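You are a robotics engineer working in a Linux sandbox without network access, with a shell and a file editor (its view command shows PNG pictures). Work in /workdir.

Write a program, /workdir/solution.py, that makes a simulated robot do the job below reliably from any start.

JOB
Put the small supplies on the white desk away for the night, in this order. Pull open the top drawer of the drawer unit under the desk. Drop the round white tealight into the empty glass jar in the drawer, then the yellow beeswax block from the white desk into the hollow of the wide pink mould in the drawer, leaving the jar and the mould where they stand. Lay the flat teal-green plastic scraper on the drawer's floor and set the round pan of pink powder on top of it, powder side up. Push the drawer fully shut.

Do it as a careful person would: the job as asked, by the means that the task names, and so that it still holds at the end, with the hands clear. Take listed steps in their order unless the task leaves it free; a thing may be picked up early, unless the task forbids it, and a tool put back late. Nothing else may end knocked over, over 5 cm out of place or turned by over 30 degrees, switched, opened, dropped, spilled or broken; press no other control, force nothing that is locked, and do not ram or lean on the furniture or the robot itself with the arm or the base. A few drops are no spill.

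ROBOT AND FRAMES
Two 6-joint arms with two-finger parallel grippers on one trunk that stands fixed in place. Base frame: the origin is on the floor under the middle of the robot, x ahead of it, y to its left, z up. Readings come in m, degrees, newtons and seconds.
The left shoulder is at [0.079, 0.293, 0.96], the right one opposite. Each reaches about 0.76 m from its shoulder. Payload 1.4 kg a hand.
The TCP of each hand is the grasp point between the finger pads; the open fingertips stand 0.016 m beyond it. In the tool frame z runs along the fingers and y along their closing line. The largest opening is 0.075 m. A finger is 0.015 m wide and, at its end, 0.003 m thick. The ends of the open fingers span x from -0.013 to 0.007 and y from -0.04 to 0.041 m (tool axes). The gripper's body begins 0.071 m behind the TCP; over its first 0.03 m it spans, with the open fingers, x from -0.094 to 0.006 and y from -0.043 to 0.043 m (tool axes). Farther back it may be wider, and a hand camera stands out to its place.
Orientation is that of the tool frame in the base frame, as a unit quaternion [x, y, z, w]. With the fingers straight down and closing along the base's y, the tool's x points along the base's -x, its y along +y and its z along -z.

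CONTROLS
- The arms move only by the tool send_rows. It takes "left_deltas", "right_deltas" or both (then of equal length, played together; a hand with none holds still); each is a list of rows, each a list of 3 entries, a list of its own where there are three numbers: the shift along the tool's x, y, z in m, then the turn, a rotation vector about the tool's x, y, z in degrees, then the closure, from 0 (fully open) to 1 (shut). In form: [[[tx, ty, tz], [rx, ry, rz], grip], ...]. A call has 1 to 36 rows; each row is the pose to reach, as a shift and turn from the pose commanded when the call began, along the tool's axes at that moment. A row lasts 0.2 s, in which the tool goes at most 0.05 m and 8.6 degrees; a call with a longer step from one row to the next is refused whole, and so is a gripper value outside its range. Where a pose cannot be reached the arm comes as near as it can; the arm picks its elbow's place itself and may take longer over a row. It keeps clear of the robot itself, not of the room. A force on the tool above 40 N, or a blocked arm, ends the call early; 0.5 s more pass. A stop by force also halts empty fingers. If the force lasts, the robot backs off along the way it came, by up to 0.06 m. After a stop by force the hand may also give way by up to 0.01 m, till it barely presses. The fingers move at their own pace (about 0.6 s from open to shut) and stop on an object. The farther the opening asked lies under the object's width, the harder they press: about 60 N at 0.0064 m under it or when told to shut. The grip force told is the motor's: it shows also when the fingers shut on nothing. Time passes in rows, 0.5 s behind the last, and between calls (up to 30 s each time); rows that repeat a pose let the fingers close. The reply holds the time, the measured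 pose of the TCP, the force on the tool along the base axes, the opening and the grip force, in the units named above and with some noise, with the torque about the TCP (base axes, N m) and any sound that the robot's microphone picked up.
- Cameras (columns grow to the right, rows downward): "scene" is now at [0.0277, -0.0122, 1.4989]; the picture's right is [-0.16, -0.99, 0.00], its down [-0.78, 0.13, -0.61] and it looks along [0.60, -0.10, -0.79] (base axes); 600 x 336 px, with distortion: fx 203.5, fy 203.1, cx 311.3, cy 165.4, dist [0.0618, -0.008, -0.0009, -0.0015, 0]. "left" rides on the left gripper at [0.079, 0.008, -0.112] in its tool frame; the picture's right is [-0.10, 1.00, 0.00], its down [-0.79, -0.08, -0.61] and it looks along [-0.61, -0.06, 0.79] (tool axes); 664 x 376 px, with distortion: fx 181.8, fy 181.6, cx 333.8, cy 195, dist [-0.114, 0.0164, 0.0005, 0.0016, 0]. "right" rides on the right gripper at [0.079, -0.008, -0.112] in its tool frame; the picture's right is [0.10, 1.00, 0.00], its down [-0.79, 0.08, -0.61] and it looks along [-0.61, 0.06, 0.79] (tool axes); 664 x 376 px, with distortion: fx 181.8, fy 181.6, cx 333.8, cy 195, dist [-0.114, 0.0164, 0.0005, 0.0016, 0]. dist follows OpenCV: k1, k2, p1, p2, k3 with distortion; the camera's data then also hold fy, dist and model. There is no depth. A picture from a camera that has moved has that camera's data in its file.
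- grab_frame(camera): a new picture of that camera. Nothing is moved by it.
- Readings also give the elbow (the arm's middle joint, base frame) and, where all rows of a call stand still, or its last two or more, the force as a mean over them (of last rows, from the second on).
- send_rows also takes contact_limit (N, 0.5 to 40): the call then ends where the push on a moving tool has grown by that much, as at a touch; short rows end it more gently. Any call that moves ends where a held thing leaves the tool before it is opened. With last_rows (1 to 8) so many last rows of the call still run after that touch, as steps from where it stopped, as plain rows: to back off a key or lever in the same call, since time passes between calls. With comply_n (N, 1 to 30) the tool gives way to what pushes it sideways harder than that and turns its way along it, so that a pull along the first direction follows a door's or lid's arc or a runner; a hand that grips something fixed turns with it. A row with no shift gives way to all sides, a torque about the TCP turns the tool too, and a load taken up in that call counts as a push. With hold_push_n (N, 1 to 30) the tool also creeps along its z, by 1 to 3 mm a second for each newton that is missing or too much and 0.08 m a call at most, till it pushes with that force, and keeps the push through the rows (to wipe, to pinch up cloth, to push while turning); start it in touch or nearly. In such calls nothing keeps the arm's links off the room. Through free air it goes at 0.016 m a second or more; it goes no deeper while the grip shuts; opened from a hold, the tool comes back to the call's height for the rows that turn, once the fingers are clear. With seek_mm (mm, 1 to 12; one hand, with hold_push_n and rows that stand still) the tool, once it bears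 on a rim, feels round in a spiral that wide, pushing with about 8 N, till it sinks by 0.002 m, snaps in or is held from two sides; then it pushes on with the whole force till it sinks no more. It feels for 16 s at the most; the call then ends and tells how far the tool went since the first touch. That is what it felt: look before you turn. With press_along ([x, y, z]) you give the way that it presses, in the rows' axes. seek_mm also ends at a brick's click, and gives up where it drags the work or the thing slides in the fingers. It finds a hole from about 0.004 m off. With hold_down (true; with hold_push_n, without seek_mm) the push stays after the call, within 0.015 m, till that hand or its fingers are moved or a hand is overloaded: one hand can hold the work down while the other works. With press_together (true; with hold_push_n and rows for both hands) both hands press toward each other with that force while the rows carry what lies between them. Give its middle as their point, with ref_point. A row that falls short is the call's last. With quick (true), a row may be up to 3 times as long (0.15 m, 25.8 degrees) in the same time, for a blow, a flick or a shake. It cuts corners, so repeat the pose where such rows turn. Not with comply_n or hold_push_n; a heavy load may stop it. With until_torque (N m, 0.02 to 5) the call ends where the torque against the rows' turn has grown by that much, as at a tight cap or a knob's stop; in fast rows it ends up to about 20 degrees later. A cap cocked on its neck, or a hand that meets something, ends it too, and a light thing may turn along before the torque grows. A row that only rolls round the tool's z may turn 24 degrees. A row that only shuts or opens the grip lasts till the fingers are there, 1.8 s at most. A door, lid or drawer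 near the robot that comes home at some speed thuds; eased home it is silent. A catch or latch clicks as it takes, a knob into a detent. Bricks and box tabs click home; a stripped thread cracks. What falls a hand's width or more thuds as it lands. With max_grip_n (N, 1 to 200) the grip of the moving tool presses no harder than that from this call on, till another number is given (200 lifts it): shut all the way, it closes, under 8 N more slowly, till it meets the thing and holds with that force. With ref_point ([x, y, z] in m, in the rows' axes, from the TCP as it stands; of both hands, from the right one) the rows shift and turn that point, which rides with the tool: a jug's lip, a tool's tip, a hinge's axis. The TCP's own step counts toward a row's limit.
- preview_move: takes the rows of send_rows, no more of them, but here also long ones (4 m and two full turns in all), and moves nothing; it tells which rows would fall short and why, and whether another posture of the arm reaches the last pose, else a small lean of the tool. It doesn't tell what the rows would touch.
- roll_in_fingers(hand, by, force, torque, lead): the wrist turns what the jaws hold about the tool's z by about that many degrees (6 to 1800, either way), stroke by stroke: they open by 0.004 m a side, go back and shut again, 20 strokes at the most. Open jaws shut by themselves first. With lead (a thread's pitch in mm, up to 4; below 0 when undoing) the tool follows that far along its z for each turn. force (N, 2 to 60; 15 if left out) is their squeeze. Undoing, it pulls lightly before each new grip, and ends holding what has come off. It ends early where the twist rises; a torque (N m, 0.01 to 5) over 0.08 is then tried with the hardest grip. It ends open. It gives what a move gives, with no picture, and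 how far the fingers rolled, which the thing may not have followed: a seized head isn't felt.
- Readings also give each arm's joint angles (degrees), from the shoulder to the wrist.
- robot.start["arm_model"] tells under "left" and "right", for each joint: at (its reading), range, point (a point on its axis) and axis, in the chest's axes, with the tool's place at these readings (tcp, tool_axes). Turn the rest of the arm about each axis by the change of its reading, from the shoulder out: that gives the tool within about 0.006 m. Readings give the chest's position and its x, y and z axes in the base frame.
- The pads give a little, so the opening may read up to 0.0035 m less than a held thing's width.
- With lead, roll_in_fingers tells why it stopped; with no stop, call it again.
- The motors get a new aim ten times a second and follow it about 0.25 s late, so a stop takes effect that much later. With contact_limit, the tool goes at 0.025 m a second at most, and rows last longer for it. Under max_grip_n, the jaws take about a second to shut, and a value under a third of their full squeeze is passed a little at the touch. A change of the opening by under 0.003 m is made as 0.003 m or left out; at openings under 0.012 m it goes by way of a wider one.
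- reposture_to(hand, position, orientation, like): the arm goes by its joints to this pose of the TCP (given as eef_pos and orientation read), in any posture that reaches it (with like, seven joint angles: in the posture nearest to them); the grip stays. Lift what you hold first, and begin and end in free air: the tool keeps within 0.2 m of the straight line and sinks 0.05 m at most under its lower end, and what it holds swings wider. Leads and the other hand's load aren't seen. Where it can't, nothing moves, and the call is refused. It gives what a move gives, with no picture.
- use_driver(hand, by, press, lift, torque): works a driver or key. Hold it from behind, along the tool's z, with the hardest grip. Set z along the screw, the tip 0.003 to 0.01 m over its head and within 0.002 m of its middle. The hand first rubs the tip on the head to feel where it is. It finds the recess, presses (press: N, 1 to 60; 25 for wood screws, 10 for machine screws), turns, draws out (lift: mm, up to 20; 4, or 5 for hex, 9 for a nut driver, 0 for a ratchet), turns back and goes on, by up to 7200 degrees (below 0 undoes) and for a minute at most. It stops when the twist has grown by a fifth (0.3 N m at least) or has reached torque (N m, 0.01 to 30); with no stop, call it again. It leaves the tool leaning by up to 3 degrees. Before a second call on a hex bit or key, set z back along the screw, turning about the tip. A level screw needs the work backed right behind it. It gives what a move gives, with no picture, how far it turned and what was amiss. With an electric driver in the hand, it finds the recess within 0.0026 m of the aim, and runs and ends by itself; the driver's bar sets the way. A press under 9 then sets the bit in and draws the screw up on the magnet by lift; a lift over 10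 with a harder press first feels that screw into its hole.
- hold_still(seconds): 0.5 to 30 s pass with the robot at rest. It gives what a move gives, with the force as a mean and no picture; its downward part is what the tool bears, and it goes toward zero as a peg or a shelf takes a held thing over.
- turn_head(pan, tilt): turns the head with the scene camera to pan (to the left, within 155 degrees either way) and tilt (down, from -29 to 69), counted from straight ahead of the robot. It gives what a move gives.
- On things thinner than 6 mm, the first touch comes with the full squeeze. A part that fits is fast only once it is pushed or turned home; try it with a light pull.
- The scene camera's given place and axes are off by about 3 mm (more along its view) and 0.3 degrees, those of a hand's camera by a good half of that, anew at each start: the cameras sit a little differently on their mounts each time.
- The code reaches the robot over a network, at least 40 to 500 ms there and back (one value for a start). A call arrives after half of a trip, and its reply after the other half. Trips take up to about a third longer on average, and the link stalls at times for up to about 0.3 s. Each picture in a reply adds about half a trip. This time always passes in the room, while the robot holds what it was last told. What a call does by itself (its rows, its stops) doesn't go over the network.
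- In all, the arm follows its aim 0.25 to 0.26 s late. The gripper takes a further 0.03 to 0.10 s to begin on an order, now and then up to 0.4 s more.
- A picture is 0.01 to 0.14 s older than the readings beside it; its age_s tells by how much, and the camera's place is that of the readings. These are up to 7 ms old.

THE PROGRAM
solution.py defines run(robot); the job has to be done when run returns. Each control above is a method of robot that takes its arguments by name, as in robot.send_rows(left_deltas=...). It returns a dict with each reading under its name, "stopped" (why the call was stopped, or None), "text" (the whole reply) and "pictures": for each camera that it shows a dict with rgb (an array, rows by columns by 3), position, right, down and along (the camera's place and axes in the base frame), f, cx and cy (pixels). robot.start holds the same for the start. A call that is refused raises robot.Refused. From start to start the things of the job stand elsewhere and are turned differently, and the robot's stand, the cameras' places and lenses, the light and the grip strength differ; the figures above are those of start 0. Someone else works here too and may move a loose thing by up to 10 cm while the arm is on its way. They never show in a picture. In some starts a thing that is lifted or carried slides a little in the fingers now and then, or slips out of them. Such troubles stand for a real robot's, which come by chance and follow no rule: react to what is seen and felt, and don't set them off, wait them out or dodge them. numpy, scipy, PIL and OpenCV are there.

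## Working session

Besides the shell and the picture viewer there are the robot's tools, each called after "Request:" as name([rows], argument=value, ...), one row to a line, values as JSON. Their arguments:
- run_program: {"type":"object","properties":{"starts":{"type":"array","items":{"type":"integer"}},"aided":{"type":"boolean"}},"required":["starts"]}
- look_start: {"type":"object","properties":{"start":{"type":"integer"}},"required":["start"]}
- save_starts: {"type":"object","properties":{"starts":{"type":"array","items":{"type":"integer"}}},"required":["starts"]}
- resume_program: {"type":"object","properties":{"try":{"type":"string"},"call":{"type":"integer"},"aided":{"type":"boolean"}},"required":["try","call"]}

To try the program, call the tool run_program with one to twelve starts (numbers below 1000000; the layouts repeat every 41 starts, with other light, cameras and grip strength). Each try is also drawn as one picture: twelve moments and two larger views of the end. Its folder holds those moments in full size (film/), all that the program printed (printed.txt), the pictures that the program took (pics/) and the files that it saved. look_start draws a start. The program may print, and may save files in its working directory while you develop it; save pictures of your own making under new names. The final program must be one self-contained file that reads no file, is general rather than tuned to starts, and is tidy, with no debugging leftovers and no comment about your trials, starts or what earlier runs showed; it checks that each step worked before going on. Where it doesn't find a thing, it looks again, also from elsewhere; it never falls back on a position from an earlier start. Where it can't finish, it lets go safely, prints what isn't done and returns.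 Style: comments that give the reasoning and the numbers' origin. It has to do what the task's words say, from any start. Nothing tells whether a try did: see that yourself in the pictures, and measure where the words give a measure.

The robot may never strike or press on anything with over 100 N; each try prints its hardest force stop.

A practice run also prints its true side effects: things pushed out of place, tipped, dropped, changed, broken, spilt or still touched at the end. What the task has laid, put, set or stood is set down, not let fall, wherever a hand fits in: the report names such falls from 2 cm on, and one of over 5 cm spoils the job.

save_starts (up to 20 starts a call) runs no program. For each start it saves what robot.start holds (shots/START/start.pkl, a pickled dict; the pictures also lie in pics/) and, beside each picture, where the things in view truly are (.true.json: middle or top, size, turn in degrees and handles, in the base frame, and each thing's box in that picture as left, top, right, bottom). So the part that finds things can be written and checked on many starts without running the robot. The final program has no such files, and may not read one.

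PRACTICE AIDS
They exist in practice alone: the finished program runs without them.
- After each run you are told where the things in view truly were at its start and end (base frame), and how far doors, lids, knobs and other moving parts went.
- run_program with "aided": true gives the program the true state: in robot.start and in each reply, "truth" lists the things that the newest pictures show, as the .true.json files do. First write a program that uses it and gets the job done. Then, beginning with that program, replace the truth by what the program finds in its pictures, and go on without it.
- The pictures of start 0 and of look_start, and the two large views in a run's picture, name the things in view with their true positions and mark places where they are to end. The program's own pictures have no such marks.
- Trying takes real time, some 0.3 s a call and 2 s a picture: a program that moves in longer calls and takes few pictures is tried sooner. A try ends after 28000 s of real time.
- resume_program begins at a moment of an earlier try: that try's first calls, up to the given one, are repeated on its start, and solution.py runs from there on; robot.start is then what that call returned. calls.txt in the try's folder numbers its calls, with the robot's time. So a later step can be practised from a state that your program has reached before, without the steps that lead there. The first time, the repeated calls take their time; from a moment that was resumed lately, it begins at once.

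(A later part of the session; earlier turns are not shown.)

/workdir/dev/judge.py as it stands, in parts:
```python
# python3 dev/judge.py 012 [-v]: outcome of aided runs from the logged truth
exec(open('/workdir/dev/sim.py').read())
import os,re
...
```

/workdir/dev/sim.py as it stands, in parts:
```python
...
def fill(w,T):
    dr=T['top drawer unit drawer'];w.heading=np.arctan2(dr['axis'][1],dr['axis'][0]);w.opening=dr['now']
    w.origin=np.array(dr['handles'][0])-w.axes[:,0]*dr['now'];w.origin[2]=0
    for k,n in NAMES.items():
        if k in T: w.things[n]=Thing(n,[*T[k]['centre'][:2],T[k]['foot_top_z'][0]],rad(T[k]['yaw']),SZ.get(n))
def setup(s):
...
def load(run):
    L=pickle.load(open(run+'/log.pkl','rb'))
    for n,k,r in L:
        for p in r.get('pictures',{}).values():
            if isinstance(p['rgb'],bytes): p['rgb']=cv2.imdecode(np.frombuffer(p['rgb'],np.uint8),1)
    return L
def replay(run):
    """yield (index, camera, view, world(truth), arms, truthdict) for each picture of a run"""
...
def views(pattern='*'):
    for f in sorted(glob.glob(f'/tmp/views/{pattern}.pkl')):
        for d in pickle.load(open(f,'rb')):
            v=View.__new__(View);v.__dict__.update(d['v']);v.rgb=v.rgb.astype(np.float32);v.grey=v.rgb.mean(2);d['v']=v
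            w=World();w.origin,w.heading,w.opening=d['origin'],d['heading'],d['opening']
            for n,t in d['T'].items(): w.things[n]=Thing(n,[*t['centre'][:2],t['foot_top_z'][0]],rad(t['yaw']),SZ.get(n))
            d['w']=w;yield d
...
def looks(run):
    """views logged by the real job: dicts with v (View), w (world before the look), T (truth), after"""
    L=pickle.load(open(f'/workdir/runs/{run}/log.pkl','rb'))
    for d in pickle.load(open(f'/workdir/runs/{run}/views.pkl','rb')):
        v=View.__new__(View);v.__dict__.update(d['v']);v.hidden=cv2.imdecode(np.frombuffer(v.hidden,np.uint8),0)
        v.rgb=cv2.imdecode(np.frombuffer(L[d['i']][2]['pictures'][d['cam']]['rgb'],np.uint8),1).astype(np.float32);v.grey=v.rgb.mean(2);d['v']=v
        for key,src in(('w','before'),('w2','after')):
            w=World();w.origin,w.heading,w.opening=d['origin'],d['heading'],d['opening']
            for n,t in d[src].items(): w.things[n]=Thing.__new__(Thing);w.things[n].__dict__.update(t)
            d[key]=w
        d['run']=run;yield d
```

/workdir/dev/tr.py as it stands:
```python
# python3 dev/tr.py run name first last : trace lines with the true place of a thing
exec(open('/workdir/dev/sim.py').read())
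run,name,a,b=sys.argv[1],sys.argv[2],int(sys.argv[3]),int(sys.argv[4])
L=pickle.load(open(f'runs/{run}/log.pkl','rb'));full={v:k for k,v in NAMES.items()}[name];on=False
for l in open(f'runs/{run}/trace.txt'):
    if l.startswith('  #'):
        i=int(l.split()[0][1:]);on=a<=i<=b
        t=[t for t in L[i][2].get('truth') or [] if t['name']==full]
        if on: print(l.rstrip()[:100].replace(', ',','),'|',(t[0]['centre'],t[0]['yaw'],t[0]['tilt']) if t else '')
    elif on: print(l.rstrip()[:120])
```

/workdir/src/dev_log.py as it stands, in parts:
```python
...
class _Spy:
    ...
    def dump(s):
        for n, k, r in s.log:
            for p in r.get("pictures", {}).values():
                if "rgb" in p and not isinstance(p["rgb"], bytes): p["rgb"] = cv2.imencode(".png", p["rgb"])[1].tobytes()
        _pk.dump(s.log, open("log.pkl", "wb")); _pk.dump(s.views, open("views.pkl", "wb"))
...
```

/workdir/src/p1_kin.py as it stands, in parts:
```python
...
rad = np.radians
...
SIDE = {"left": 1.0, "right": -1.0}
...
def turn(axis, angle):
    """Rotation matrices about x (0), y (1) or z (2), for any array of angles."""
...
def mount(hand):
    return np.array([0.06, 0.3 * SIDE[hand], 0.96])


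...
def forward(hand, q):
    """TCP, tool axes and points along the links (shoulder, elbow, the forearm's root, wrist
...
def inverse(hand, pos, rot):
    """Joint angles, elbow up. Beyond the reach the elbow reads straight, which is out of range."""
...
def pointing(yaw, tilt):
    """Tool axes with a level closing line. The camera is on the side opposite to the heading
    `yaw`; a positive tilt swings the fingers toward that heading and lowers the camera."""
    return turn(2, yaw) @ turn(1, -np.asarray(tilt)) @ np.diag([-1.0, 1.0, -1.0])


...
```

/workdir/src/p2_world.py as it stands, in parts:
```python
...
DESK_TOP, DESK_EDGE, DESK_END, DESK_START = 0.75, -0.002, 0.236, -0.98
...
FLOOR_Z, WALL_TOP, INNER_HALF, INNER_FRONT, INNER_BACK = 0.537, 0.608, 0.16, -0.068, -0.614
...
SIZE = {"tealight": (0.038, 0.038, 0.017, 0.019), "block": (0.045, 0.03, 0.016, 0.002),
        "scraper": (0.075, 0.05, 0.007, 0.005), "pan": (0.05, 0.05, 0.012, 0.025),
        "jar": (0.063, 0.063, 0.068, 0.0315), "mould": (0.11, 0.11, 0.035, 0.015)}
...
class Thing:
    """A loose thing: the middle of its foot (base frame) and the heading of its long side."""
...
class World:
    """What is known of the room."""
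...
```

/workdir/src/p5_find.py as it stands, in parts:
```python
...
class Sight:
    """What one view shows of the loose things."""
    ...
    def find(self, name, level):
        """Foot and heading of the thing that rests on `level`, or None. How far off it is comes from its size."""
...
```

View /workdir/shots/22/pics/000_scene.png

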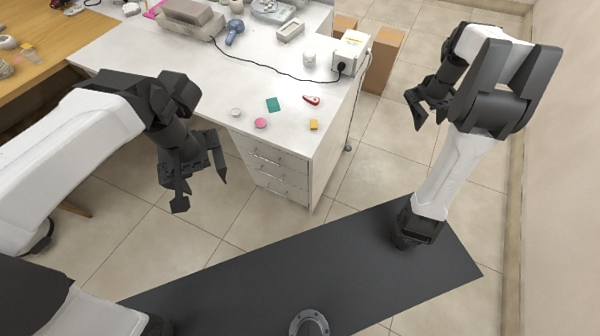

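```bash
cd /workdir && for r in 013_start0 012_start7; do echo == $r; awk '/^slide/{n++} {if(n>=1) a[NR]=$0} END{}' runs/$r/trace.txt; grep -n '^slide' runs/$r/trace.txt; tail -32 runs/$r/trace.txt | cut -c1-170; done
```

```text
== 013_start0
11:slide right [ 0.6388 -0.0217  0.569 ] [ 0.7247  0.482  -0.4924] 0.535
287:slide right [ 0.2755 -0.4147  0.5693] [ 0.6629  0.6661 -0.342 ] 0.11888888888888893
306:slide right [ 0.5393 -0.1212  0.569 ] [ 0.6109  0.6139 -0.5   ] 0.0
opening 0.14071597401680092 0.14071597401680092 0 0.0114
  #233 397.7 r n=3 [0.5535, -0.1275, 0.5612] F[1.6, 1.0, 3.3] w=0.0113 g=39.9  
  #234 399.1 r n=3 [0.5494, -0.1268, 0.5615] F[-0.7, 1.1, 2.6] w=0.0423 g=0.1  
  #235 401.2 r n=8 [0.5092, -0.1632, 0.5793] F[1.9, 0.7, -4.1] w=0.0423 g=0.0  
  #236 grab_frame {'camera': 'right'} 
drift 0.0055715339104259526
  #237 408.2 r n=30 [0.068, -0.5299, 1.0295] F[0.9, -2.0, -0.7] w=0.0423 g=0.0  
slide right [ 0.5393 -0.1212  0.569 ] [ 0.6109  0.6139 -0.5   ] 0.0
  #238 409.6 r n=3 [0.0679, -0.5299, 1.0295] F[0.4, -1.7, 0.8] w=0.0423 g=0.1  
  #239 417.2 r n=35 [0.4961, -0.1569, 0.6042] F[0.1, 0.3, -0.3] w=0.0423 g=0.1  
  #240 grab_frame {'camera': 'right'} 
  #241 419.6 r n=7 [0.5244, -0.1324, 0.5752] F[-0.6, -1.3, 3.5] w=0.0423 g=0.0  
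  #242 421.4 r n=6 [0.539, -0.1181, 0.5639] F[-1.9, -1.1, 3.6] w=0.0423 g=0.1  
  #243 424.5 r n=7 [0.5387, -0.1176, 0.5628] F[-1.0, -0.5, 2.1] w=0.0118 g=40.2  
held 0.0118 [ 0.0063  0.0064 -0.015 ] [-0.0017 -0.0001  0.0003]
  #244 427.9 r n=14 [0.6346, -0.0215, 0.5633] F[-18.6, -9.9, 14.7] w=0.0118 g=40.2  ['heard: click']
!! 244  ['heard: click']
  #245 428.8 r n=3 [0.6358, -0.0224, 0.5638] F[0.3, 1.3, -1.0] w=0.0117 g=40.3 stopped in row 2 (right hand): the force on the tool passed its limit at 43 N (the readings
!! 245 stopped in row 2 (right hand): the force on the tool passed its limit at 43 N (the readings are from after the stop); the commanded pose is now the measured one ['
  #246 429.9 r n=3 [0.6353, -0.0219, 0.5639] F[-4.1, -1.4, 3.7] w=0.0118 g=40.3 stopped in row 3 (right hand): the force on the tool passed its limit at 40 N (the reading
!! 246 stopped in row 3 (right hand): the force on the tool passed its limit at 40 N (the readings are from after the stop); the commanded pose is now the measured one ['
opening 0.0 0.012741279814231066 2 0.0118
  #247 431.1 r n=3 [0.6354, -0.0229, 0.5646] F[6.1, 2.7, -6.6] w=0.0118 g=40.2  ['stops so far: 2, the hardest at 43 N']
!! 247  ['stops so far: 2, the hardest at 43 N']
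  #248 432.4 r n=3 [0.6334, -0.0242, 0.5621] F[4.0, 0.6, -4.6] w=0.0418 g=0.1  ['stops so far: 2, the hardest at 43 N']
!! 248  ['stops so far: 2, the hardest at 43 N']
  #249 435.2 r n=11 [0.597, -0.0571, 0.583] F[2.4, 2.2, -5.4] w=0.0418 g=0.0  ['stops so far: 2, the hardest at 43 N']
!! 249  ['stops so far: 2, the hardest at 43 N']
  #250 grab_frame {'camera': 'right'} 
drift -0.003019517463116807
  #251 443.2 r n=35 [0.0696, -0.5259, 1.0296] F[1.3, -3.8, 0.5] w=0.0418 g=0.1  ['stops so far: 2, the hardest at 43 N']
!! 251  ['stops so far: 2, the hardest at 43 N']
== 012_start7
11:slide right [ 0.4741 -0.3818  0.5695] [ 0.653  -0.7106 -0.262 ] 0.20805555555555555
29:slide left [ 0.4711 -0.1932  0.5691] [ 0.5107 -0.7428 -0.433 ] 0.535
216:slide left [0.4655 0.1528 0.569 ] [ 0.1859 -0.8503 -0.4924] 0.2675
232:slide right [ 0.4701 -0.1042  0.5692] [ 0.6522 -0.6541 -0.383 ] 0.0
  #170 318.8 l n=17 [0.4645, -0.1104, 0.5792] F[-7.4, 8.6, 9.2] w=0.012 g=33.4  
opening 0.27757034928000823 0.27757034928000823 0 0.012
  #171 320.2 l n=4 [0.4653, -0.1107, 0.581] F[6.4, -4.9, -7.1] w=0.012 g=32.8  
  #172 321.6 l n=3 [0.4652, -0.1104, 0.5808] F[2.8, -1.9, -4.1] w=0.0416 g=0.1  
  #173 323.9 l n=9 [0.4512, -0.0622, 0.6034] F[2.0, -2.5, -3.5] w=0.0416 g=0.0  
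  #174 grab_frame {'camera': 'left'} 
drift -0.006231902547033054
  #175 331.7 l n=34 [0.0669, 0.5292, 1.0269] F[1.2, 1.6, -0.1] w=0.0416 g=0.1  
slide right [ 0.4701 -0.1042  0.5692] [ 0.6522 -0.6541 -0.383 ] 0.0
  #176 334.1 r n=3 [0.0674, -0.5284, 1.0277] F[0.0, -3.1, 2.1] w=0.042 g=0.1  
  #177 341.1 r n=31 [0.4324, -0.0605, 0.6004] F[0.2, 0.3, 1.4] w=0.042 g=0.2  
  #178 grab_frame {'camera': 'right'} 
  #179 343.5 r n=7 [0.4462, -0.0872, 0.5663] F[-4.5, -4.6, 5.1] w=0.042 g=0.0  
  #180 344.5 r n=2 [0.4475, -0.0882, 0.5651] F[1.9, 4.4, -4.5] w=0.042 g=0.1  
  #181 345.5 r n=2 [0.4561, -0.0771, 0.5782] F[-1.4, -3.2, 2.5] w=0.042 g=0.1  
  #182 346.5 r n=2 [0.4448, -0.0892, 0.5633] F[3.6, 5.7, -5.4] w=0.042 g=0.1  
  #183 347.5 r n=2 [0.4487, -0.0869, 0.568] F[2.6, 4.4, -4.6] w=0.042 g=0.0  
  #184 349.5 r n=7 [0.4668, -0.1, 0.5609] F[2.4, 5.8, -4.3] w=0.042 g=0.0  
  #185 352.5 r n=7 [0.4669, -0.1018, 0.5636] F[-4.7, -5.9, 3.0] w=0.012 g=32.5  
held 0.012 [-0.     0.    -0.015] [ 0.0011 -0.0008  0.0037]
  #186 358.7 r n=28 [0.4686, -0.3852, 0.5716] F[-1.6, 1.6, 8.4] w=0.012 g=33.6  
  #187 359.9 r n=3 [0.4689, -0.3881, 0.5717] F[-4.2, 7.0, 7.9] w=0.012 g=32.5  ['heard: click']
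!! 187  ['heard: click']
  #188 361.0 r n=3 [0.4689, -0.3894, 0.5721] F[-5.5, 10.9, 8.8] w=0.012 g=32.9  
opening 0.0 -0.002028749513532657 2 0.012
  #189 362.2 r n=3 [0.4693, -0.387, 0.5738] F[-0.3, -0.4, -3.4] w=0.012 g=32.4  
  #190 363.6 r n=3 [0.4693, -0.3869, 0.5736] F[-1.0, -0.5, -3.1] w=0.0416 g=0.0  
  #191 365.6 r n=7 [0.4361, -0.3499, 0.5945] F[0.5, -1.1, -3.3] w=0.0416 g=0.1  
  #192 grab_frame {'camera': 'right'} 
drift 0.0008196130573954205
  #193 374.0 r n=36 [0.0878, -0.5568, 1.0166] F[0.6, 1.4, -2.8] w=0.0416 g=0.1  
  #194 374.9 r n=2 [0.0667, -0.5292, 1.0288] F[1.1, -2.1, -1.0] w=0.0416 g=0.1  
```

```bash
cd /workdir && grep -v '^  #' runs/013_start3/trace.txt | cut -c1-150 | head -75
```

```text
desk (array([ 0.649 , -0.0408,  0.    ]), np.float64(-2.3546386861989177))
L8 head tea[3,0] scr[6,0] rol  0.9s
slide right [ 0.6363 -0.0257  0.569 ] [ 0.7251  0.4814 -0.4924] 0.535
held 0.0116 [0.0032 0.0032 0.0135] [-0.0002  0.0005  0.0001]
opening 0.535 0.5487107657475464 2 0.0122
drift -0.013490838193452702
L26 head mou[5,-3] tea[1,-2] scr[4,-2] pan[3,-2] rol peg  1.0s
L29 r mou[5,-3] rol peg sh[ 5 -5 -6] 1.3s
L32 r jar[3,-4] mou[5,-3] rol peg sh[ 7 -2  2] 1.4s
move tealight right [35. 35. 30.  0.] [ 0.4789 -0.2281  0.603 ] True
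L35 r tea[1,0] blo[3,-1] rol peg sh[  5 -13 -12] 0.8s
L37 r tea[1,0] blo[2,-1] rol peg sh[  6 -14 -13] 1.1s
grip 0.0367 0.038 [-0.0005  0.     -0.0012]
L46 r jar[4,-5] mou[5,-3] rol peg sh[ 5 -7 -9] 0.3s
L48 r jar[4,-4] mou[5,-3] rol peg sh[ 7 -7 -9] 0.4s
release 0.0367 [-0.0007 -0.0004 -0.0005]
L56 r jar[3,-4] mou[5,-3] rol peg sh[  7  -6 -10] 1.0s
in jar 0.6430019
move block right [ 40.      40.     400.6446  30.    ] [ 0.5667 -0.0404  0.558 ] True
L59 r blo[3,-1] scr[2,0] rol peg sh[  7 -11 -15] 0.6s
L61 r blo[3,0] rol peg sh[  6 -11 -15] 1.0s
grip 0.0443 0.045 [-0.0004  0.0005 -0.0033]
L68 r mou[4,-4] rol peg sh[ 10 -11 -11] 1.1s
L70 r mou[4,-4] rol peg sh[ 10 -11 -11] 0.9s
release 0.0443 [-0.0001 -0.0011 -0.001 ]
L77 r blo[76,44] rol peg sh[ 10 -11 -22] 0.5s
in mould 798 1131
drag scraper left [0.7133 0.0545 0.7712] [ 0.5733 -0.414  -0.7071] [-0.1915  0.1607  0.    ]
L81 l scr[5,-19] rol peg sh[  0   0 -12] 0.4s
drag scraper right [ 0.7555 -0.0276  0.7686] [ 0.7536  0.5614 -0.342 ] [-0.0383 -0.0321  0.    ]
!! 82  ['heard: thud, thud, thud']
L85 r scr[5,-16] rol peg sh[  7 -22 -22] 0.2s
drag scraper right [ 0.756  -0.0251  0.769 ] [ 0.752   0.5635 -0.342 ] [-0.1915  0.1607  0.    ]
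L88 r scr[5,-16] rol peg sh[ 11 -21 -22] 0.2s
L90 r scr[5,-16] rol peg sh[ 11 -21 -21] 0.3s
borne True [-0.0031 -0.0013 -0.0019]
L103 r rol peg sh[ 11 -21 -21] 0.2s
L107 l jar[-3,-50] pan[3,-2] rol peg sh[ 0  1 -9] 0.7s
L110 head scr[6,-1] rol peg  0.9s
drag scraper left [0.7381 0.0382 0.7695] [ 0.6596 -0.4858 -0.5736] [-0.1915  0.1607  0.    ]
L113 l scr[5,-3] rol peg sh[  5  10 -16] 0.5s
L115 l scr[5,-3] rol peg sh[  3  13 -14] 0.6s
borne True [-0.0005 -0.0005  0.0002]
L128 l scr[3,6] rol peg sh[  3  13 -13] 0.2s
move scraper left [ 30.      30.     426.1356 315.    ] [ 0.4582 -0.1047  0.537 ] True
L131 l scr[3,6] rol peg sh[  3  14 -10] 0.2s
L133 l scr[3,6] rol peg sh[  4  14 -10] 0.2s
borne True [-0.0046 -0.0001 -0.0028]
grip 0.0489 0.05 [-0.0047 -0.001  -0.0031]
L151 l rol peg sh[  4  14 -10] 1.2s
borne True [-0.0017  0.0019  0.0012]
release 0.0489 [-0.0017  0.0019  0.0012]
!! 158  ["left hand out of reach, approached as far as the arm can: row 1 (row 1: the arm can't take that pose from this posture; short by 0.0 m and 3
L161 l rol peg sh[  4  14 -10] 0.8s
L165 r scr[5,-18] rol peg sh[ 11 -21  -9] 1.9s
move pan left [ 40.  40.   0. 315.] [ 0.4632 -0.1231  0.544 ] True
L169 l pan[4,0] rol peg sh[ 1  5 -9] 0.2s
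L171 l pan[4,0] rol peg sh[  0   3 -10] 0.2s
borne True [-0.0012 -0.0001 -0.0021]
grip 0.0483 0.05 [-0.0001  0.0005 -0.0017]
L190 l scr[4,-17] rol peg sh[  6  -3 -17] 1.4s
L192 l scr[17,-45] rol peg sh[ 6 -3 -5] 0.3s
L194 l scr[6,-20] rol peg sh[  6  -3 -19] 1.4s
release 0.0483 [-0.0004 -0.0003  0.    ]
L203 l rol peg sh[  6  -3 -19] 1.3s
on scraper 0.004803631310692514
slide right [ 0.2724 -0.4181  0.5693] [ 0.5304  0.778  -0.3368] 0.11888888888888893
held 0.0097 [-0.0032 -0.0032 -0.0195] [-0.0105  0.0131 -0.0037]
opening 0.12375194629344166 0.12375194629344166 0 0.0095
drift 0.009851200307804384
slide left [ 0.5351 -0.1006  0.5692] [ 0.8902 -0.1921 -0.4132] 0.0
held 0.0119 [-0.0074 -0.0074 -0.003 ] [ 0.0003  0.0028 -0.0012]
!! 228  ['heard: click']
opening 0.0 0.0013622737208670854 2 0.0119
drift 0.005029311197387523
```

```bash
cd /workdir && cat > /tmp/u3.py <<'E'
exec(open('/workdir/dev/sim.py').read())
import os
for run in sys.argv[1:]:
    L=load('runs/'+run);V={d['i']:d for d in looks(run)}
    print(run)
    for i,c,v,w,A,T in replay('runs/'+run):
        if c=='scene' or i not in V: continue
        a=A[c=='right'];d=V[i]
        # refit with true places as anchors
        w2=World();w2.origin,w2.heading,w2.opening=w.origin,w.heading,w.opening
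        w2.things={n:Thing(n,[*t['centre'][:2],t['foot_top_z'][0]],rad(t['yaw'])) for n,t in d['T'].items() if n in SIZE and n in d['seen']}
        vv=d['v'];s=Sight(vv,w2);E=[]
        for n,t in w2.things.items():
            f=s.find(n,DESK_TOP if t.pos[2]>.7 else FLOOR_Z)
            if f is not None and np.linalg.norm(t.pos-vv.pos)<.3 and np.linalg.norm(f[:3]-t.pos)<.04: E.append(t.pos-f[:3])
        if not E: continue
        sh=np.mean(E,0)+d['shift'];pos=forward(a.hand,a.q)[0];rel=pos-mount(a.hand);b=np.arctan2(rel[1],rel[0])
        print(' ',i,c[0],'r%.2f z%.2f'%(np.hypot(*rel[:2]),pos[2]),'q',np.round(np.degrees(a.q)).astype(int),'off',np.round(np.degrees(a.offset),1),'sh rtz',np.round(1000*sh@turn(2,b)).astype(int))
E
python3 /tmp/u3.py 013_start3 012_start7 013_start0 2>&1 | cut -c1-150
```

```text
013_start3
  35 r r0.62 z0.82 q [42 66 45 31 -7  9] off [-0.5  3.5  0.5  0.3] sh rtz [ -6 -11 -13]
  37 r r0.64 z0.81 q [43 71 36 34 -8 10] off [-0.5  3.8  0.5  0.3] sh rtz [ -6 -13 -13]
  46 r r0.44 z0.72 q [ 13  44 119 -20  -8  10] off [-0.5  3.6  0.7  0.4] sh rtz [ 0 -2 -8]
  48 r r0.44 z0.68 q [ 12  50 120 -28  -7   9] off [-0.4  3.5  0.6  0.3] sh rtz [ 3 -3 -9]
  56 r r0.41 z0.68 q [ 13  48 126 -31  -8  10] off [-0.5  3.5  0.6  0.4] sh rtz [  4  -3 -10]
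  59 r r0.65 z0.83 q [33 66 45 26  5 -7] off [-0.4  3.7  0.6  0.6] sh rtz [ -2 -11 -15]
  61 r r0.65 z0.81 q [33 69 45 23  5 -7] off [-0.5  3.9  0.5  0.6] sh rtz [ -3 -11 -15]
  68 r r0.56 z0.68 q [ 28  66  86 -16   1  -3] off [-0.4  3.8  0.5  0.5] sh rtz [  2  -9 -10]
  70 r r0.57 z0.64 q [ 28  73  82 -19   1  -2] off [-0.3  3.9  0.6  0.4] sh rtz [  2  -9 -11]
  81 l r0.70 z0.83 q [-22  75  34  25 -10  90] off [-0.3  2.  -1.8 -1.6] sh rtz [-11  15 -13]
  85 r r0.75 z0.86 q [20 83 28 -7 16 -5] off [0.2 4.3 0.3 1.1] sh rtz [ -1  -6 -31]
  113 l r0.73 z0.83 q [-23  77  39   7  -9  89] off [ 0.1  2.3 -2.2 -1.1] sh rtz [ -4  12 -16]
  115 l r0.72 z0.81 q [-24  79  41   4  -8  89] off [ 0.1  2.2 -2.2 -1.1] sh rtz [ -8  15 -14]
  128 l r0.49 z0.82 q [-13  33 131 -39 -17  95] off [ 0.1  2.3 -2.2 -1. ] sh rtz [ -2   7 -13]
  131 l r0.54 z0.83 q [-21  70  30  76  32 -86] off [ 0.7  2.7 -2.7 -0.5] sh rtz [ -2   7 -10]
  133 l r0.53 z0.80 q [-22  69  39  68  33 -86] off [ 0.8  2.9 -2.8 -0.5] sh rtz [ -1   8 -10]
  165 r r0.45 z0.68 q [ 5 75 65 46 28 66] off [-0.2  3.6  0.3  0.8] sh rtz [ 4 -5 -6]
  169 l r0.65 z0.83 q [-7 71 36 30  7 -4] off [ 0.6  2.8 -2.8 -0.4] sh rtz [-4  4 -9]
  171 l r0.66 z0.80 q [-5 76 32 28  6 -3] off [ 0.6  2.6 -2.8 -0.4] sh rtz [ -4   2 -10]
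  190 l r0.61 z0.65 q [-47  79  62  -2   4  -1] off [ 0.5  2.9 -2.8 -0.3] sh rtz [ -8  11 -18]
  194 l r0.60 z0.63 q [-49  80  65  -8   5  -2] off [ 0.6  3.  -2.8 -0.4] sh rtz [-12  12 -19]
012_start7
  50 r r0.51 z0.82 q [-26  61  48  58   6 -22] off [ 0.4  3.  -2.2 -2.3] sh rtz [-7 12 -4]
  53 r r0.47 z0.82 q [-20  50  69  50   5 -16] off [ 0.4  3.  -1.9 -2.1] sh rtz [-5  7 -6]
  55 r r0.47 z0.80 q [-20  51  72  45   5 -16] off [ 0.3  2.8 -1.9 -2. ] sh rtz [-3  7 -6]
  65 r r0.36 z0.71 q [ 28  41 116  12  -3  31] off [ 0.6  3.  -1.8 -2.3] sh rtz [-3 -6 -2]
  67 r r0.36 z0.68 q [ 29  48 115   6  -3  32] off [ 0.6  3.1 -1.9 -2.4] sh rtz [-4 -8 -1]
  76 r r0.34 z0.68 q [ 31  47 119   3  -3  34] off [ 0.6  3.2 -2.  -2.4] sh rtz [-4 -9 -4]
  79 r r0.40 z0.82 q [-37  18 132  -8 -18  28] off [ 0.9  3.3 -1.7 -2.2] sh rtz [-8 13 -9]
  81 r r0.41 z0.80 q [-41  22 132 -15 -14  22] off [ 1.   3.3 -1.6 -2.1] sh rtz [ -8  14 -10]
  87 r r0.48 z0.67 q [  5  71  67  44 -38 100] off [ 1.   3.5 -1.9 -1.9] sh rtz [2 0 1]
  89 r r0.49 z0.63 q [  4  78  63  40 -38  99] off [ 1.   3.6 -2.1 -1.9] sh rtz [-2  2  1]
  107 r r0.48 z0.64 q [  7  78  61  45 -38 103] off [ 0.9  3.7 -2.1 -1.9] sh rtz [-1 -1 -1]
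  110 r r0.51 z0.82 q [-36  59  52  67  12 -96] off [ 1.   3.8 -1.5 -1.8] sh rtz [-7 10 -4]
  112 r r0.51 z0.79 q [-37  62  53  64  11 -97] off [ 1.   3.6 -1.2 -2. ] sh rtz [-8 14 -5]
  134 r r0.44 z0.64 q [32 65 87 17 -4 36] off [ 0.9  3.3 -1.9 -2.1] sh rtz [-5 -9 -4]
  137 r r0.67 z0.82 q [-18  70  43  18   3   1] off [ 0.8  3.2 -2.  -1.8] sh rtz [ -4  11 -13]
  139 r r0.67 z0.81 q [-20  71  44  17   4   0] off [ 0.7  3.2 -2.  -1.7] sh rtz [ -3  12 -14]
  152 r r0.44 z0.66 q [ 23  66  85  31  47 -96] off [ 0.9  3.1 -2.  -1.9] sh rtz [-4 -5 -7]
  154 r r0.45 z0.62 q [ 23  76  77  29  47 -96] off [ 1.   3.  -2.1 -2. ] sh rtz [-3 -6 -7]
  162 r r0.44 z0.65 q [ 21  71  79  35  46 -99] off [ 1.1  3.  -2.1 -2. ] sh rtz [-7 -2 -5]
013_start0
  30 r r0.52 z0.70 q [12 80 39 62  2 84] off [-0.2 -2.3 -1.4  0.7] sh rtz [1 3 4]
  36 r r0.62 z0.82 q [ 48  67  42  34 -10  12] off [-0.2 -2.4 -1.4  0.5] sh rtz [-2  6  3]
  38 r r0.63 z0.80 q [47 69 43 31 -9 13] off [-0.1 -2.3 -1.3  0.4] sh rtz [-4  9  4]
  50 r r0.56 z0.70 q [ 8 64 77  3 -4  6] off [-0.2 -2.4 -1.1  0.7] sh rtz [-6  4  6]
  52 r r0.55 z0.67 q [ 9 67 80 -4 -5  6] off [-0.2 -2.5 -1.   0.8] sh rtz [-3  2  5]
  66 r r0.53 z0.67 q [10 64 88 -9 -5  6] off [-0.1 -2.5 -1.   0.7] sh rtz [-3  4  5]
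  75 l r0.67 z0.81 q [ -4  79  28  27 -25  23] off [-2.2  3.2  1.4 -2.1] sh rtz [-12  -3 -23]
  77 l r0.68 z0.83 q [ -4  77  29  23 -24  23] off [-1.7  2.6  1.2 -1.6] sh rtz [ -4  -3 -13]
  79 l r0.67 z0.81 q [ -3  75  36  20 -25  23] off [-1.8  2.5  1.1 -1.5] sh rtz [ -3  -2 -12]
  103 l r0.56 z0.83 q [-29  58  59  42  47 -66] off [-0.4  3.1  0.6 -0.4] sh rtz [-1  4 -9]
  106 l r0.55 z0.83 q [-32  56  70  31  57 -66] off [-0.3  3.1  0.7 -0.5] sh rtz [ 0  7 -9]
  108 l r0.55 z0.80 q [-32  58  71  26  57 -65] off [-0.3  3.   0.7 -0.6] sh rtz [ 1  9 -8]
  122 l r0.63 z0.67 q [-45  88  46   1  48 -40] off [-0.4  3.   0.7 -0.4] sh rtz [ -2  13 -14]
  124 l r0.63 z0.64 q [-45  96  37   3  48 -40] off [-0.4  2.9  0.9 -0.2] sh rtz [  0  16 -14]
  142 l r0.61 z0.65 q [-47  88  49   2  49 -44] off [-0.4  2.9  0.9 -0.1] sh rtz [ -1  20 -17]
  148 l r0.64 z0.83 q [-3 67 42 39 -7 90] off [-0.3  2.8  0.7 -0.2] sh rtz [ -2   0 -10]
  150 l r0.64 z0.80 q [-2 69 44 35 -6 91] off [-0.3  2.6  0.5 -0.2] sh rtz [-1  0 -7]
  158 l r0.51 z0.84 q [-21  35 101  11   3  74] off [-0.4  2.4  0.4 -0.3] sh rtz [ -3   4 -10]
  161 l r0.53 z0.83 q [-16  63  42  69  25 -83] off [-0.3  2.4  0.3 -0.2] sh rtz [-2  3 -7]
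  163 l r0.52 z0.79 q [-16  64  49  62  24 -81] off [-0.2  2.5  0.2 -0.2] sh rtz [-2  3 -7]
  190 l r0.56 z0.65 q [-46  77  61  14   0  -1] off [-0.2  3.2  0.8 -0.1] sh rtz [ -8  15 -16]
  193 l r0.49 z0.84 q [-1 39 88 25  0 -1] off [-0.4  2.9  0.4 -0.1] sh rtz [-2 -2 -6]
  195 l r0.50 z0.80 q [ 0 43 88 20 -1  0] off [-0.3  2.6  0.1 -0.4] sh rtz [-2 -2 -5]
  206 l r0.58 z0.65 q [-45  82  47  24   0   0] off [-0.3  3.   0.5 -0.2] sh rtz [-10  14 -12]
  208 l r0.58 z0.62 q [-46  87  45  20   0  -1] off [-0.2  3.2  0.9 -0.1] sh rtz [-10  15 -14]
  220 l r0.55 z0.65 q [-46  75  63  14   0  -1] off [-0.2  3.1  0.9 -0.1] sh rtz [ -9  16 -14]
```

```bash
cd /workdir && cat > /tmp/u4.py <<'E'
exec(open('/workdir/dev/sim.py').read())
for run in sys.argv[1:]:
    L=pickle.load(open(f'runs/{run}/log.pkl','rb'))
    for i,(n,k,r) in enumerate(L):
        if 'heard' in r.get('text',''):
            print(run,i,[l for l in r['text'].split('\n') if 'heard' in l],[k for k in r if 'hear' in k or 'sound' in k],r.get('heard'),[[t['now'] for t in L[j][2].get('truth') or [] if t['name']=='top drawer unit drawer'] for j in range(i-1,min(i+5,len(L)))])
print(L[-2][2].keys())
E
python3 /tmp/u4.py 013_start3 012_start7 013_start0 010_start8 010_start0 010_start7 | cut -c1-250; sed -n 11,32p runs/013_start0/trace.txt | cut -c1-120;  python3 dev/tr.py 013_start3 scraper 88 104
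```

```text
013_start3 82 ['heard: thud, thud, thud'] ['heard'] thud, thud, thud [[0.535], [0.535], [0.535], [0.535], [0.535], [0.535]]
013_start3 228 ['heard: click'] ['heard'] click [[0.0125], [-0.0], [-0.0], [-0.0], [0.0], [0.0]]
012_start7 187 ['heard: click'] ['heard'] click [[0.0012], [0.0], [-0.0], [0.0], [0.0], [0.0]]
013_start0 244 ['heard: click'] ['heard'] click [[0.134], [-0.0], [-0.0], [-0.0], [0.0], [0.0]]
010_start8 122 ['heard: click'] ['heard'] click [[0.0074], [0.0008], [0.0008], [0.0002], [0.0003], [0.0005]]
010_start7 170 ['heard: click'] ['heard'] click [[0.0168], [-0.0], [-0.0], [0.0], [0.0001], [0.0001]]
dict_keys(['stopped', 'text', 'time_s', 'left_eef_pos', 'left_orientation', 'left_force', 'left_moment', 'left_width', 'left_grip_force', 'left_joint angles', 'left_elbow', 'right_eef_pos', 'right_orientation', 'right_force', 'right_moment', 'right_w
slide right [ 0.6388 -0.0217  0.569 ] [ 0.7247  0.482  -0.4924] 0.535
  #9 16.2 r n=3 [0.0657, -0.5298, 1.0251] F[0.7, 0.8, -0.7] w=0.042 g=0.0  
  #10 23.4 r n=33 [0.5982, -0.0469, 0.5977] F[-4.7, -1.6, 5.4] w=0.042 g=0.0  
  #11 grab_frame {'camera': 'right'} 
  #12 26.2 r n=10 [0.6241, -0.0299, 0.5718] F[-5.5, -1.4, 5.3] w=0.042 g=0.1  
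  #13 29.5 r n=13 [0.6436, -0.0193, 0.5617] F[-0.2, -0.6, 2.4] w=0.042 g=0.1  
  #14 32.5 r n=7 [0.6424, -0.0194, 0.5589] F[0.0, -1.0, 1.5] w=0.0114 g=36.6  
held 0.0114 [ 0.0021  0.0021 -0.0105] [0.0015 0.0002 0.0004]
  #15 40.3 r n=36 [0.311, -0.3479, 0.5685] F[2.7, 5.9, 0.9] w=0.0114 g=36.4  
  #16 42.8 r n=9 [0.2704, -0.3921, 0.5712] F[5.6, 3.6, 6.8] w=0.0114 g=36.4  
  #17 44.0 r n=3 [0.2642, -0.399, 0.5716] F[6.2, 5.0, 8.6] w=0.0114 g=36.5  
  #18 45.2 r n=3 [0.261, -0.402, 0.5724] F[11.1, 6.0, 3.4] w=0.0114 g=36.6  
  #19 46.3 r n=3 [0.2605, -0.403, 0.5726] F[18.8, 10.7, 2.2] w=0.0114 g=37.1  
  #20 47.5 r n=3 [0.2604, -0.404, 0.5733] F[27.5, 14.9, -0.4] w=0.0114 g=36.2  
opening 0.535 0.5340709211450979 2 0.0114
  #21 49.7 r n=8 [0.2617, -0.3985, 0.5726] F[0.7, 0.3, -1.5] w=0.0113 g=36.5  
  #22 51.1 r n=3 [0.262, -0.4002, 0.5736] F[0.6, 0.0, -2.3] w=0.0423 g=0.1  
  #23 53.6 r n=10 [0.2211, -0.4265, 0.5995] F[1.1, 1.3, -1.2] w=0.0423 g=0.1  
  #24 grab_frame {'camera': 'right'} 
drift -0.011067394822532389
  #25 58.0 r n=17 [0.0672, -0.5306, 1.0246] F[0.5, -0.2, -1.0] w=0.0423 g=0.2  
  #26 turn_head {'pan': -19.014570848737513, 'tilt': 62.03841480581637} 
  #88 grab_frame {'camera': 'right'} | ([0.77, 0.003, 0.753], -109.0, 0)
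L88 r scr[5,-16] rol peg sh[ 11 -21 -22] 0.2s
  #89 197.4 r n=6 [0.7428,-0.0015,0.8088] F[2.6,0.2,0.1] w=0.0 g=39.7 | ([0.77, 0.003, 0.753], -109.0, 0)
  #90 grab_frame {'camera': 'right'} | ([0.77, 0.003, 0.753], -109.0, 0)
L90 r scr[5,-16] rol peg sh[ 11 -21 -21] 0.3s
  #91 199.2 r n=4 [0.7475,-0.0003,0.8091] F[-10.1,-4.8,3.4] w=0.0 g=40.2 | ([0.77, 0.003, 0.753], -109.0, 0)
  #92 200.2 r n=2 [0.7417,-0.0039,0.789] F[3.0,1.2,0.0] w=0.0 g=40.7 | ([0.77, 0.003, 0.753], -109.0, 0)
  #93 201.2 r n=2 [0.7422,-0.0042,0.7896] F[2.8,0.9,-1.1] w=0.0 g=40.0 | ([0.77, 0.003, 0.753], -109.0, 0)
  #94 202.2 r n=2 [0.7474,-0.0031,0.8056] F[-4.5,-1.2,0.7] w=0.0 g=40.2 | ([0.77, 0.003, 0.753], -109.0, 0)
  #95 203.2 r n=2 [0.7456,-0.0033,0.8014] F[1.5,0.9,-1.2] w=0.0 g=40.2 | ([0.77, 0.003, 0.753], -109.0, 0)
  #96 204.2 r n=2 [0.7434,-0.0045,0.7946] F[7.6,2.8,-2.8] w=0.0 g=39.5 | ([0.77, 0.003, 0.753], -109.0, 0)
  #97 205.2 r n=2 [0.7441,-0.0042,0.7954] F[8.4,3.2,-3.0] w=0.0 g=40.3 | ([0.77, 0.003, 0.753], -109.0, 0)
  #98 206.2 r n=2 [0.7435,-0.0049,0.7935] F[6.0,3.5,-3.1] w=0.0 g=40.4 | ([0.77, 0.003, 0.753], -109.0, 0)
  #99 207.2 r n=2 [0.7418,-0.005,0.7889] F[-6.9,-2.5,1.9] w=0.0 g=40.4 | ([0.77, 0.003, 0.753], -109.0, 0)
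  #100 208.3 r n=2 [0.7415,-0.0054,0.7885] F[-10.0,-4.2,2.9] w=0.0 g=39.9 | ([0.77, 0.003, 0.753], -109.0, 0)
borne True [-0.0031 -0.0013 -0.0019]
  #101 214.1 r n=26 [0.5624,0.1381,0.7816] F[4.5,1.3,-2.4] w=0.0 g=39.7 | ([0.743, 0.031, 0.753], -112.0, 0)
  #102 216.1 r n=7 [0.5594,0.1398,0.8287] F[2.8,3.4,-1.9] w=0.0 g=40.2 | ([0.743, 0.031, 0.753], -112.0, 0)
  #103 grab_frame {'camera': 'right'} | ([0.743, 0.031, 0.753], -112.0, 0)
L103 r rol peg sh[ 11 -21 -21] 0.2s
  #104 218.1 l n=3 [0.0681,0.5281,1.0268] F[0.9,1.7,1.0] w=0.0745 g=0.0 | ([0.743, 0.031, 0.753], -112.0, 0)
```

```bash
cd /workdir && grep -n -A16 'slide right \[ 0.2724' runs/013_start3/trace.txt | cut -c1-170; grep -B3 -A1 '^!! 158' runs/013_start3/trace.txt | cut -c1-420; grep -v '^  #' runs/013_start11/trace.txt | cut -c1-150 | head
```

```text
272:slide right [ 0.2724 -0.4181  0.5693] [ 0.5304  0.778  -0.3368] 0.11888888888888893
273-  #206 421.5 r n=3 [0.0657, -0.5237, 1.0268] F[0.0, -2.1, 1.0] w=0.0418 g=0.2  
274-  #207 425.8 r n=18 [0.2271, -0.4379, 0.598] F[-1.6, -1.5, -1.0] w=0.0418 g=0.2  
275-  #208 grab_frame {'camera': 'right'} 
276-  #209 428.0 r n=6 [0.2409, -0.4178, 0.566] F[-1.7, 2.4, 5.3] w=0.0418 g=0.0  
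277-  #210 429.0 r n=2 [0.2453, -0.4197, 0.5663] F[-1.3, 0.9, 2.0] w=0.0418 g=0.1  
278-  #211 430.9 r n=6 [0.2461, -0.3877, 0.5624] F[-3.6, -5.5, -0.4] w=0.0421 g=0.5  
279-  #212 433.9 r n=7 [0.2479, -0.387, 0.5554] F[-1.6, -1.1, 0.0] w=0.0097 g=33.3  
280-held 0.0097 [-0.0032 -0.0032 -0.0195] [-0.0105  0.0131 -0.0037]
281-  #213 441.7 r n=36 [0.5294, -0.1011, 0.5722] F[-6.1, -3.9, 9.8] w=0.0095 g=33.5  
282-  #214 442.7 r n=2 [0.5421, -0.0883, 0.5728] F[-4.9, -5.5, 9.9] w=0.0095 g=33.4  
283-opening 0.12375194629344166 0.12375194629344166 0 0.0095
284-  #215 444.1 r n=4 [0.5429, -0.0894, 0.5742] F[3.2, 0.0, -1.9] w=0.0097 g=34.2  
285-  #216 445.5 r n=3 [0.538, -0.0885, 0.5718] F[1.7, 0.3, -3.8] w=0.0416 g=0.1  
286-  #217 447.7 r n=8 [0.4972, -0.1291, 0.5842] F[0.7, 0.8, -2.6] w=0.0416 g=0.0  
287-  #218 grab_frame {'camera': 'right'} 
288-drift 0.009851200307804384
borne True [-0.0017  0.0019  0.0012]
release 0.0489 [-0.0017  0.0019  0.0012]
  #158 326.0 l n=3 [0.4497, -0.1141, 0.5672] F[-0.7, 0.1, 0.2] w=0.0629 g=0.0  ["left hand out of reach, approached as far as the arm can: row 1 (row 1: the arm can't take that pose from this posture; short by 0.0 m and 3.0 degrees)"]
!! 158  ["left hand out of reach, approached as far as the arm can: row 1 (row 1: the arm can't take that pose from this posture; short by 0.0 m and 3.0 degrees)"]
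  #159 328.4 l n=9 [0.4356, -0.0985, 0.6279] F[1.2, -1.5, -0.4] w=0.0629 g=0.1  
desk (array([-0.3115,  0.5931,  0.    ]), np.float64(1.5718401731089795))
L12 head pan[6,-1]  0.6s
```

```bash
cd /workdir && cat > dev/shifts.py <<'E'
# python3 dev/shifts.py 012 013 : true TCP shift at every close hand look -> /tmp/shifts/<run>.pkl
exec(open('/workdir/dev/sim.py').read())
import os,multiprocessing as mp
os.makedirs('/tmp/shifts',exist_ok=True)
def one(run):
    if os.path.exists(f'/tmp/shifts/{run}.pkl'): return
    V={d['i']:d for d in looks(run)};out=[]
    for i,c,v,w,A,T in replay('/workdir/runs/'+run):
        if c=='scene' or i not in V: continue
        a=A[c=='right'];d=V[i]
        w2=World();w2.origin,w2.heading,w2.opening=w.origin,w.heading,w.opening
        w2.things={n:Thing(n,[*t['centre'][:2],t['foot_top_z'][0]],rad(t['yaw'])) for n,t in d['T'].items() if n in SIZE and n in d['seen']}
        vv=d['v'];s=Sight(vv,w2);E=[]
        for n,t in w2.things.items():
            f=s.find(n,DESK_TOP if t.pos[2]>.7 else FLOOR_Z)
            if f is not None and np.linalg.norm(t.pos-vv.pos)<.27 and np.linalg.norm(f[:3]-t.pos)<.04: E.append(t.pos-f[:3])
        if E: out.append(dict(run=run,i=i,hand=c,q=a.q.copy(),off=a.offset.copy(),sh=np.mean(E,0)+d['pose'][0]-forward(c,a.q)[0]))
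    pickle.dump(out,open(f'/tmp/shifts/{run}.pkl','wb'))
runs=[os.path.basename(os.path.dirname(f)) for p in sys.argv[1:] for f in glob.glob(f'/workdir/runs/{p}*/views.pkl')]
with mp.Pool(2) as p: p.map(one,runs)
E
python3 dev/shifts.py 012 013; cat > /tmp/u5.py <<'E'
exec(open('/workdir/dev/sim.py').read())
D=[d for f in glob.glob('/tmp/shifts/*.pkl') for d in pickle.load(open(f,'rb'))]
G={}
for d in D: G.setdefault((d['run'],d['hand']),[]).append(d)
def J(h,q):
    p=forward(h,q+1e-5*np.eye(7,6))[0];return (p[:6]-p[6]).T/1e-5
for k,g in sorted(G.items()):
    if len(g)<8: continue
    off=np.median([d['off'] for d in g],0);h=k[1]
    A=np.vstack([np.c_[J(h,d['q']),np.eye(3)] for d in g]);b=np.concatenate([d['sh'] for d in g])
    C=np.zeros((4,9));C[0,0]=C[2,4]=C[3,5]=1;C[1,1:4]=1
    P=np.diag([1/rad(2)]*6+[1/.03]*3)
    x=np.linalg.lstsq(np.vstack([A/.003,C/rad(.3),P]),np.r_[b/.003,off/rad(.3),np.zeros(9)],rcond=None)[0]
    r=(A@x-b).reshape(-1,3)
    print(k,len(g),'off',np.degrees(off).round(1),'d',np.degrees(x[:6]).round(1),'c',(1000*x[6:]).round(),'rms0',(1000*np.sqrt((b.reshape(-1,3)**2).mean(0))).round(1),'rms',(1000*np.sqrt((r**2).mean(0))).round(1))
E
python3 /tmp/u5.py
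```

```text
('012_start7', 'right') 18 off [ 0.9  3.2 -2.  -2. ] d [ 0.8 -0.5  1.4  2.7 -2.1 -1.7] c [16.  3. -2.] rms0 [ 2.  10.2  6.9] rms [2.5 2.4 1.2]
('012_start8', 'left') 14 off [ 0.6 -0.3 -1.   0.1] d [ 0.3  0.4 -0.7  0.  -1.2  0. ] c [-4.  1.  2.] rms0 [3.1 2.2 2.4] rms [2.5 1.8 1.7]
('013_start0', 'left') 19 off [-0.3  2.9  0.7 -0.2] d [ 0.1  0.7  0.7  2.2  0.5 -0.3] c [12. -2.  3.] rms0 [ 5.2  9.3 12.1] rms [4.4 3.1 3.8]
('013_start22', 'right') 44 off [ 0.1  1.3  1.6 -1.1] d [ 0.  -0.1  0.2  1.4  1.8 -1. ] c [ 8. -4. -1.] rms0 [1.  3.  3.4] rms [1.  2.4 2. ]
('013_start3', 'left') 10 off [ 0.5  2.7 -2.8 -0.5] d [ 0.7  0.6 -0.2  2.1 -2.6 -0.6] c [ 6.  7. -2.] rms0 [ 2.4 11.8 13.7] rms [2.7 3.9 3.2]
('013_start3', 'right') 10 off [-0.4  3.8  0.6  0.4] d [-0.4  2.1 -1.7  3.4  0.6  0.4] c [12. -1.  5.] rms0 [ 4.   8.5 14.9] rms [2.7 1.9 3.6]
```

```bash
cd /workdir && cat > /tmp/u6.py <<'E'
exec(open('/workdir/dev/sim.py').read())
from scipy.optimize import least_squares
D=[d for f in glob.glob('/tmp/shifts/*.pkl') for d in pickle.load(open(f,'rb'))]
G={}
for d in D: G.setdefault((d['run'],d['hand']),[]).append(d)
def pred(x,g):
    h=g[0]['hand'];q=np.array([d['q'] for d in g]);off=np.array([d['off'] for d in g])
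    dl=np.c_[off[:,0],off[:,1]*x[0],off[:,1]*x[1],off[:,1]*(1-x[0]-x[1]),off[:,2],off[:,3]]
    q0=inverse(h,mount(h)+[x[2],x[3]*SIDE[h],x[4]],pointing(x[6]*SIDE[h],x[5]))
    return forward(h,q+dl)[0]-forward(h,q)[0]-(forward(h,q0+dl)[0]-forward(h,q0)[0])+[0,0,x[7]]
def res(x): return np.concatenate([(pred(x,g)-[d['sh'] for d in g]).ravel()/np.sqrt(len(g)+5) for g in G.values()])
x0=np.array([.2,.1,.3,0,-.1,0,0,0.])
r=least_squares(lambda x:np.r_[res(x),(x-x0)*.002],x0,loss='soft_l1',f_scale=.001);x=r.x;print(x)
for k,g in sorted(G.items()):
    b=np.array([d['sh'] for d in g]);e=pred(x,g)-b
    print(k,len(g),(1000*np.sqrt((b**2).mean(0))).round(1),(1000*np.sqrt((e**2).mean(0))).round(1),(1000*e.mean(0)).round(1))
E
python3 /tmp/u6.py
```

```text
[-0.005  0.16   0.412  0.025 -0.176 -0.114  0.107 -0.001]
('012_start7', 'right') 18 [ 2.  10.2  6.9] [2.6 4.3 1.8] [ 1.2 -2.2 -1.2]
('012_start8', 'left') 14 [3.1 2.2 2.4] [3.1 2.1 2.7] [ 1.5 -0.4 -2.1]
('013_start0', 'left') 19 [ 5.2  9.3 12.1] [3.6 4.7 4.3] [ 0.8 -2.9  2.6]
('013_start0', 'right') 5 [6.4 2.7 5.1] [6.6 3.6 2.5] [6.4 2.  1.9]
('013_start22', 'left') 7 [4.  6.2 3.7] [2.2 5.  1.6] [1.8 1.  0.2]
('013_start22', 'right') 44 [1.  3.  3.4] [1.6 2.5 2.2] [-1.3 -0.6 -0.7]
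('013_start3', 'left') 10 [ 2.4 11.8 13.7] [2.7 6.8 3.6] [ 1.8 -4.3  2.3]
('013_start3', 'right') 10 [ 4.   8.5 14.9] [3.7 1.9 3.2] [ 0.5 -0.5 -0.5]
```

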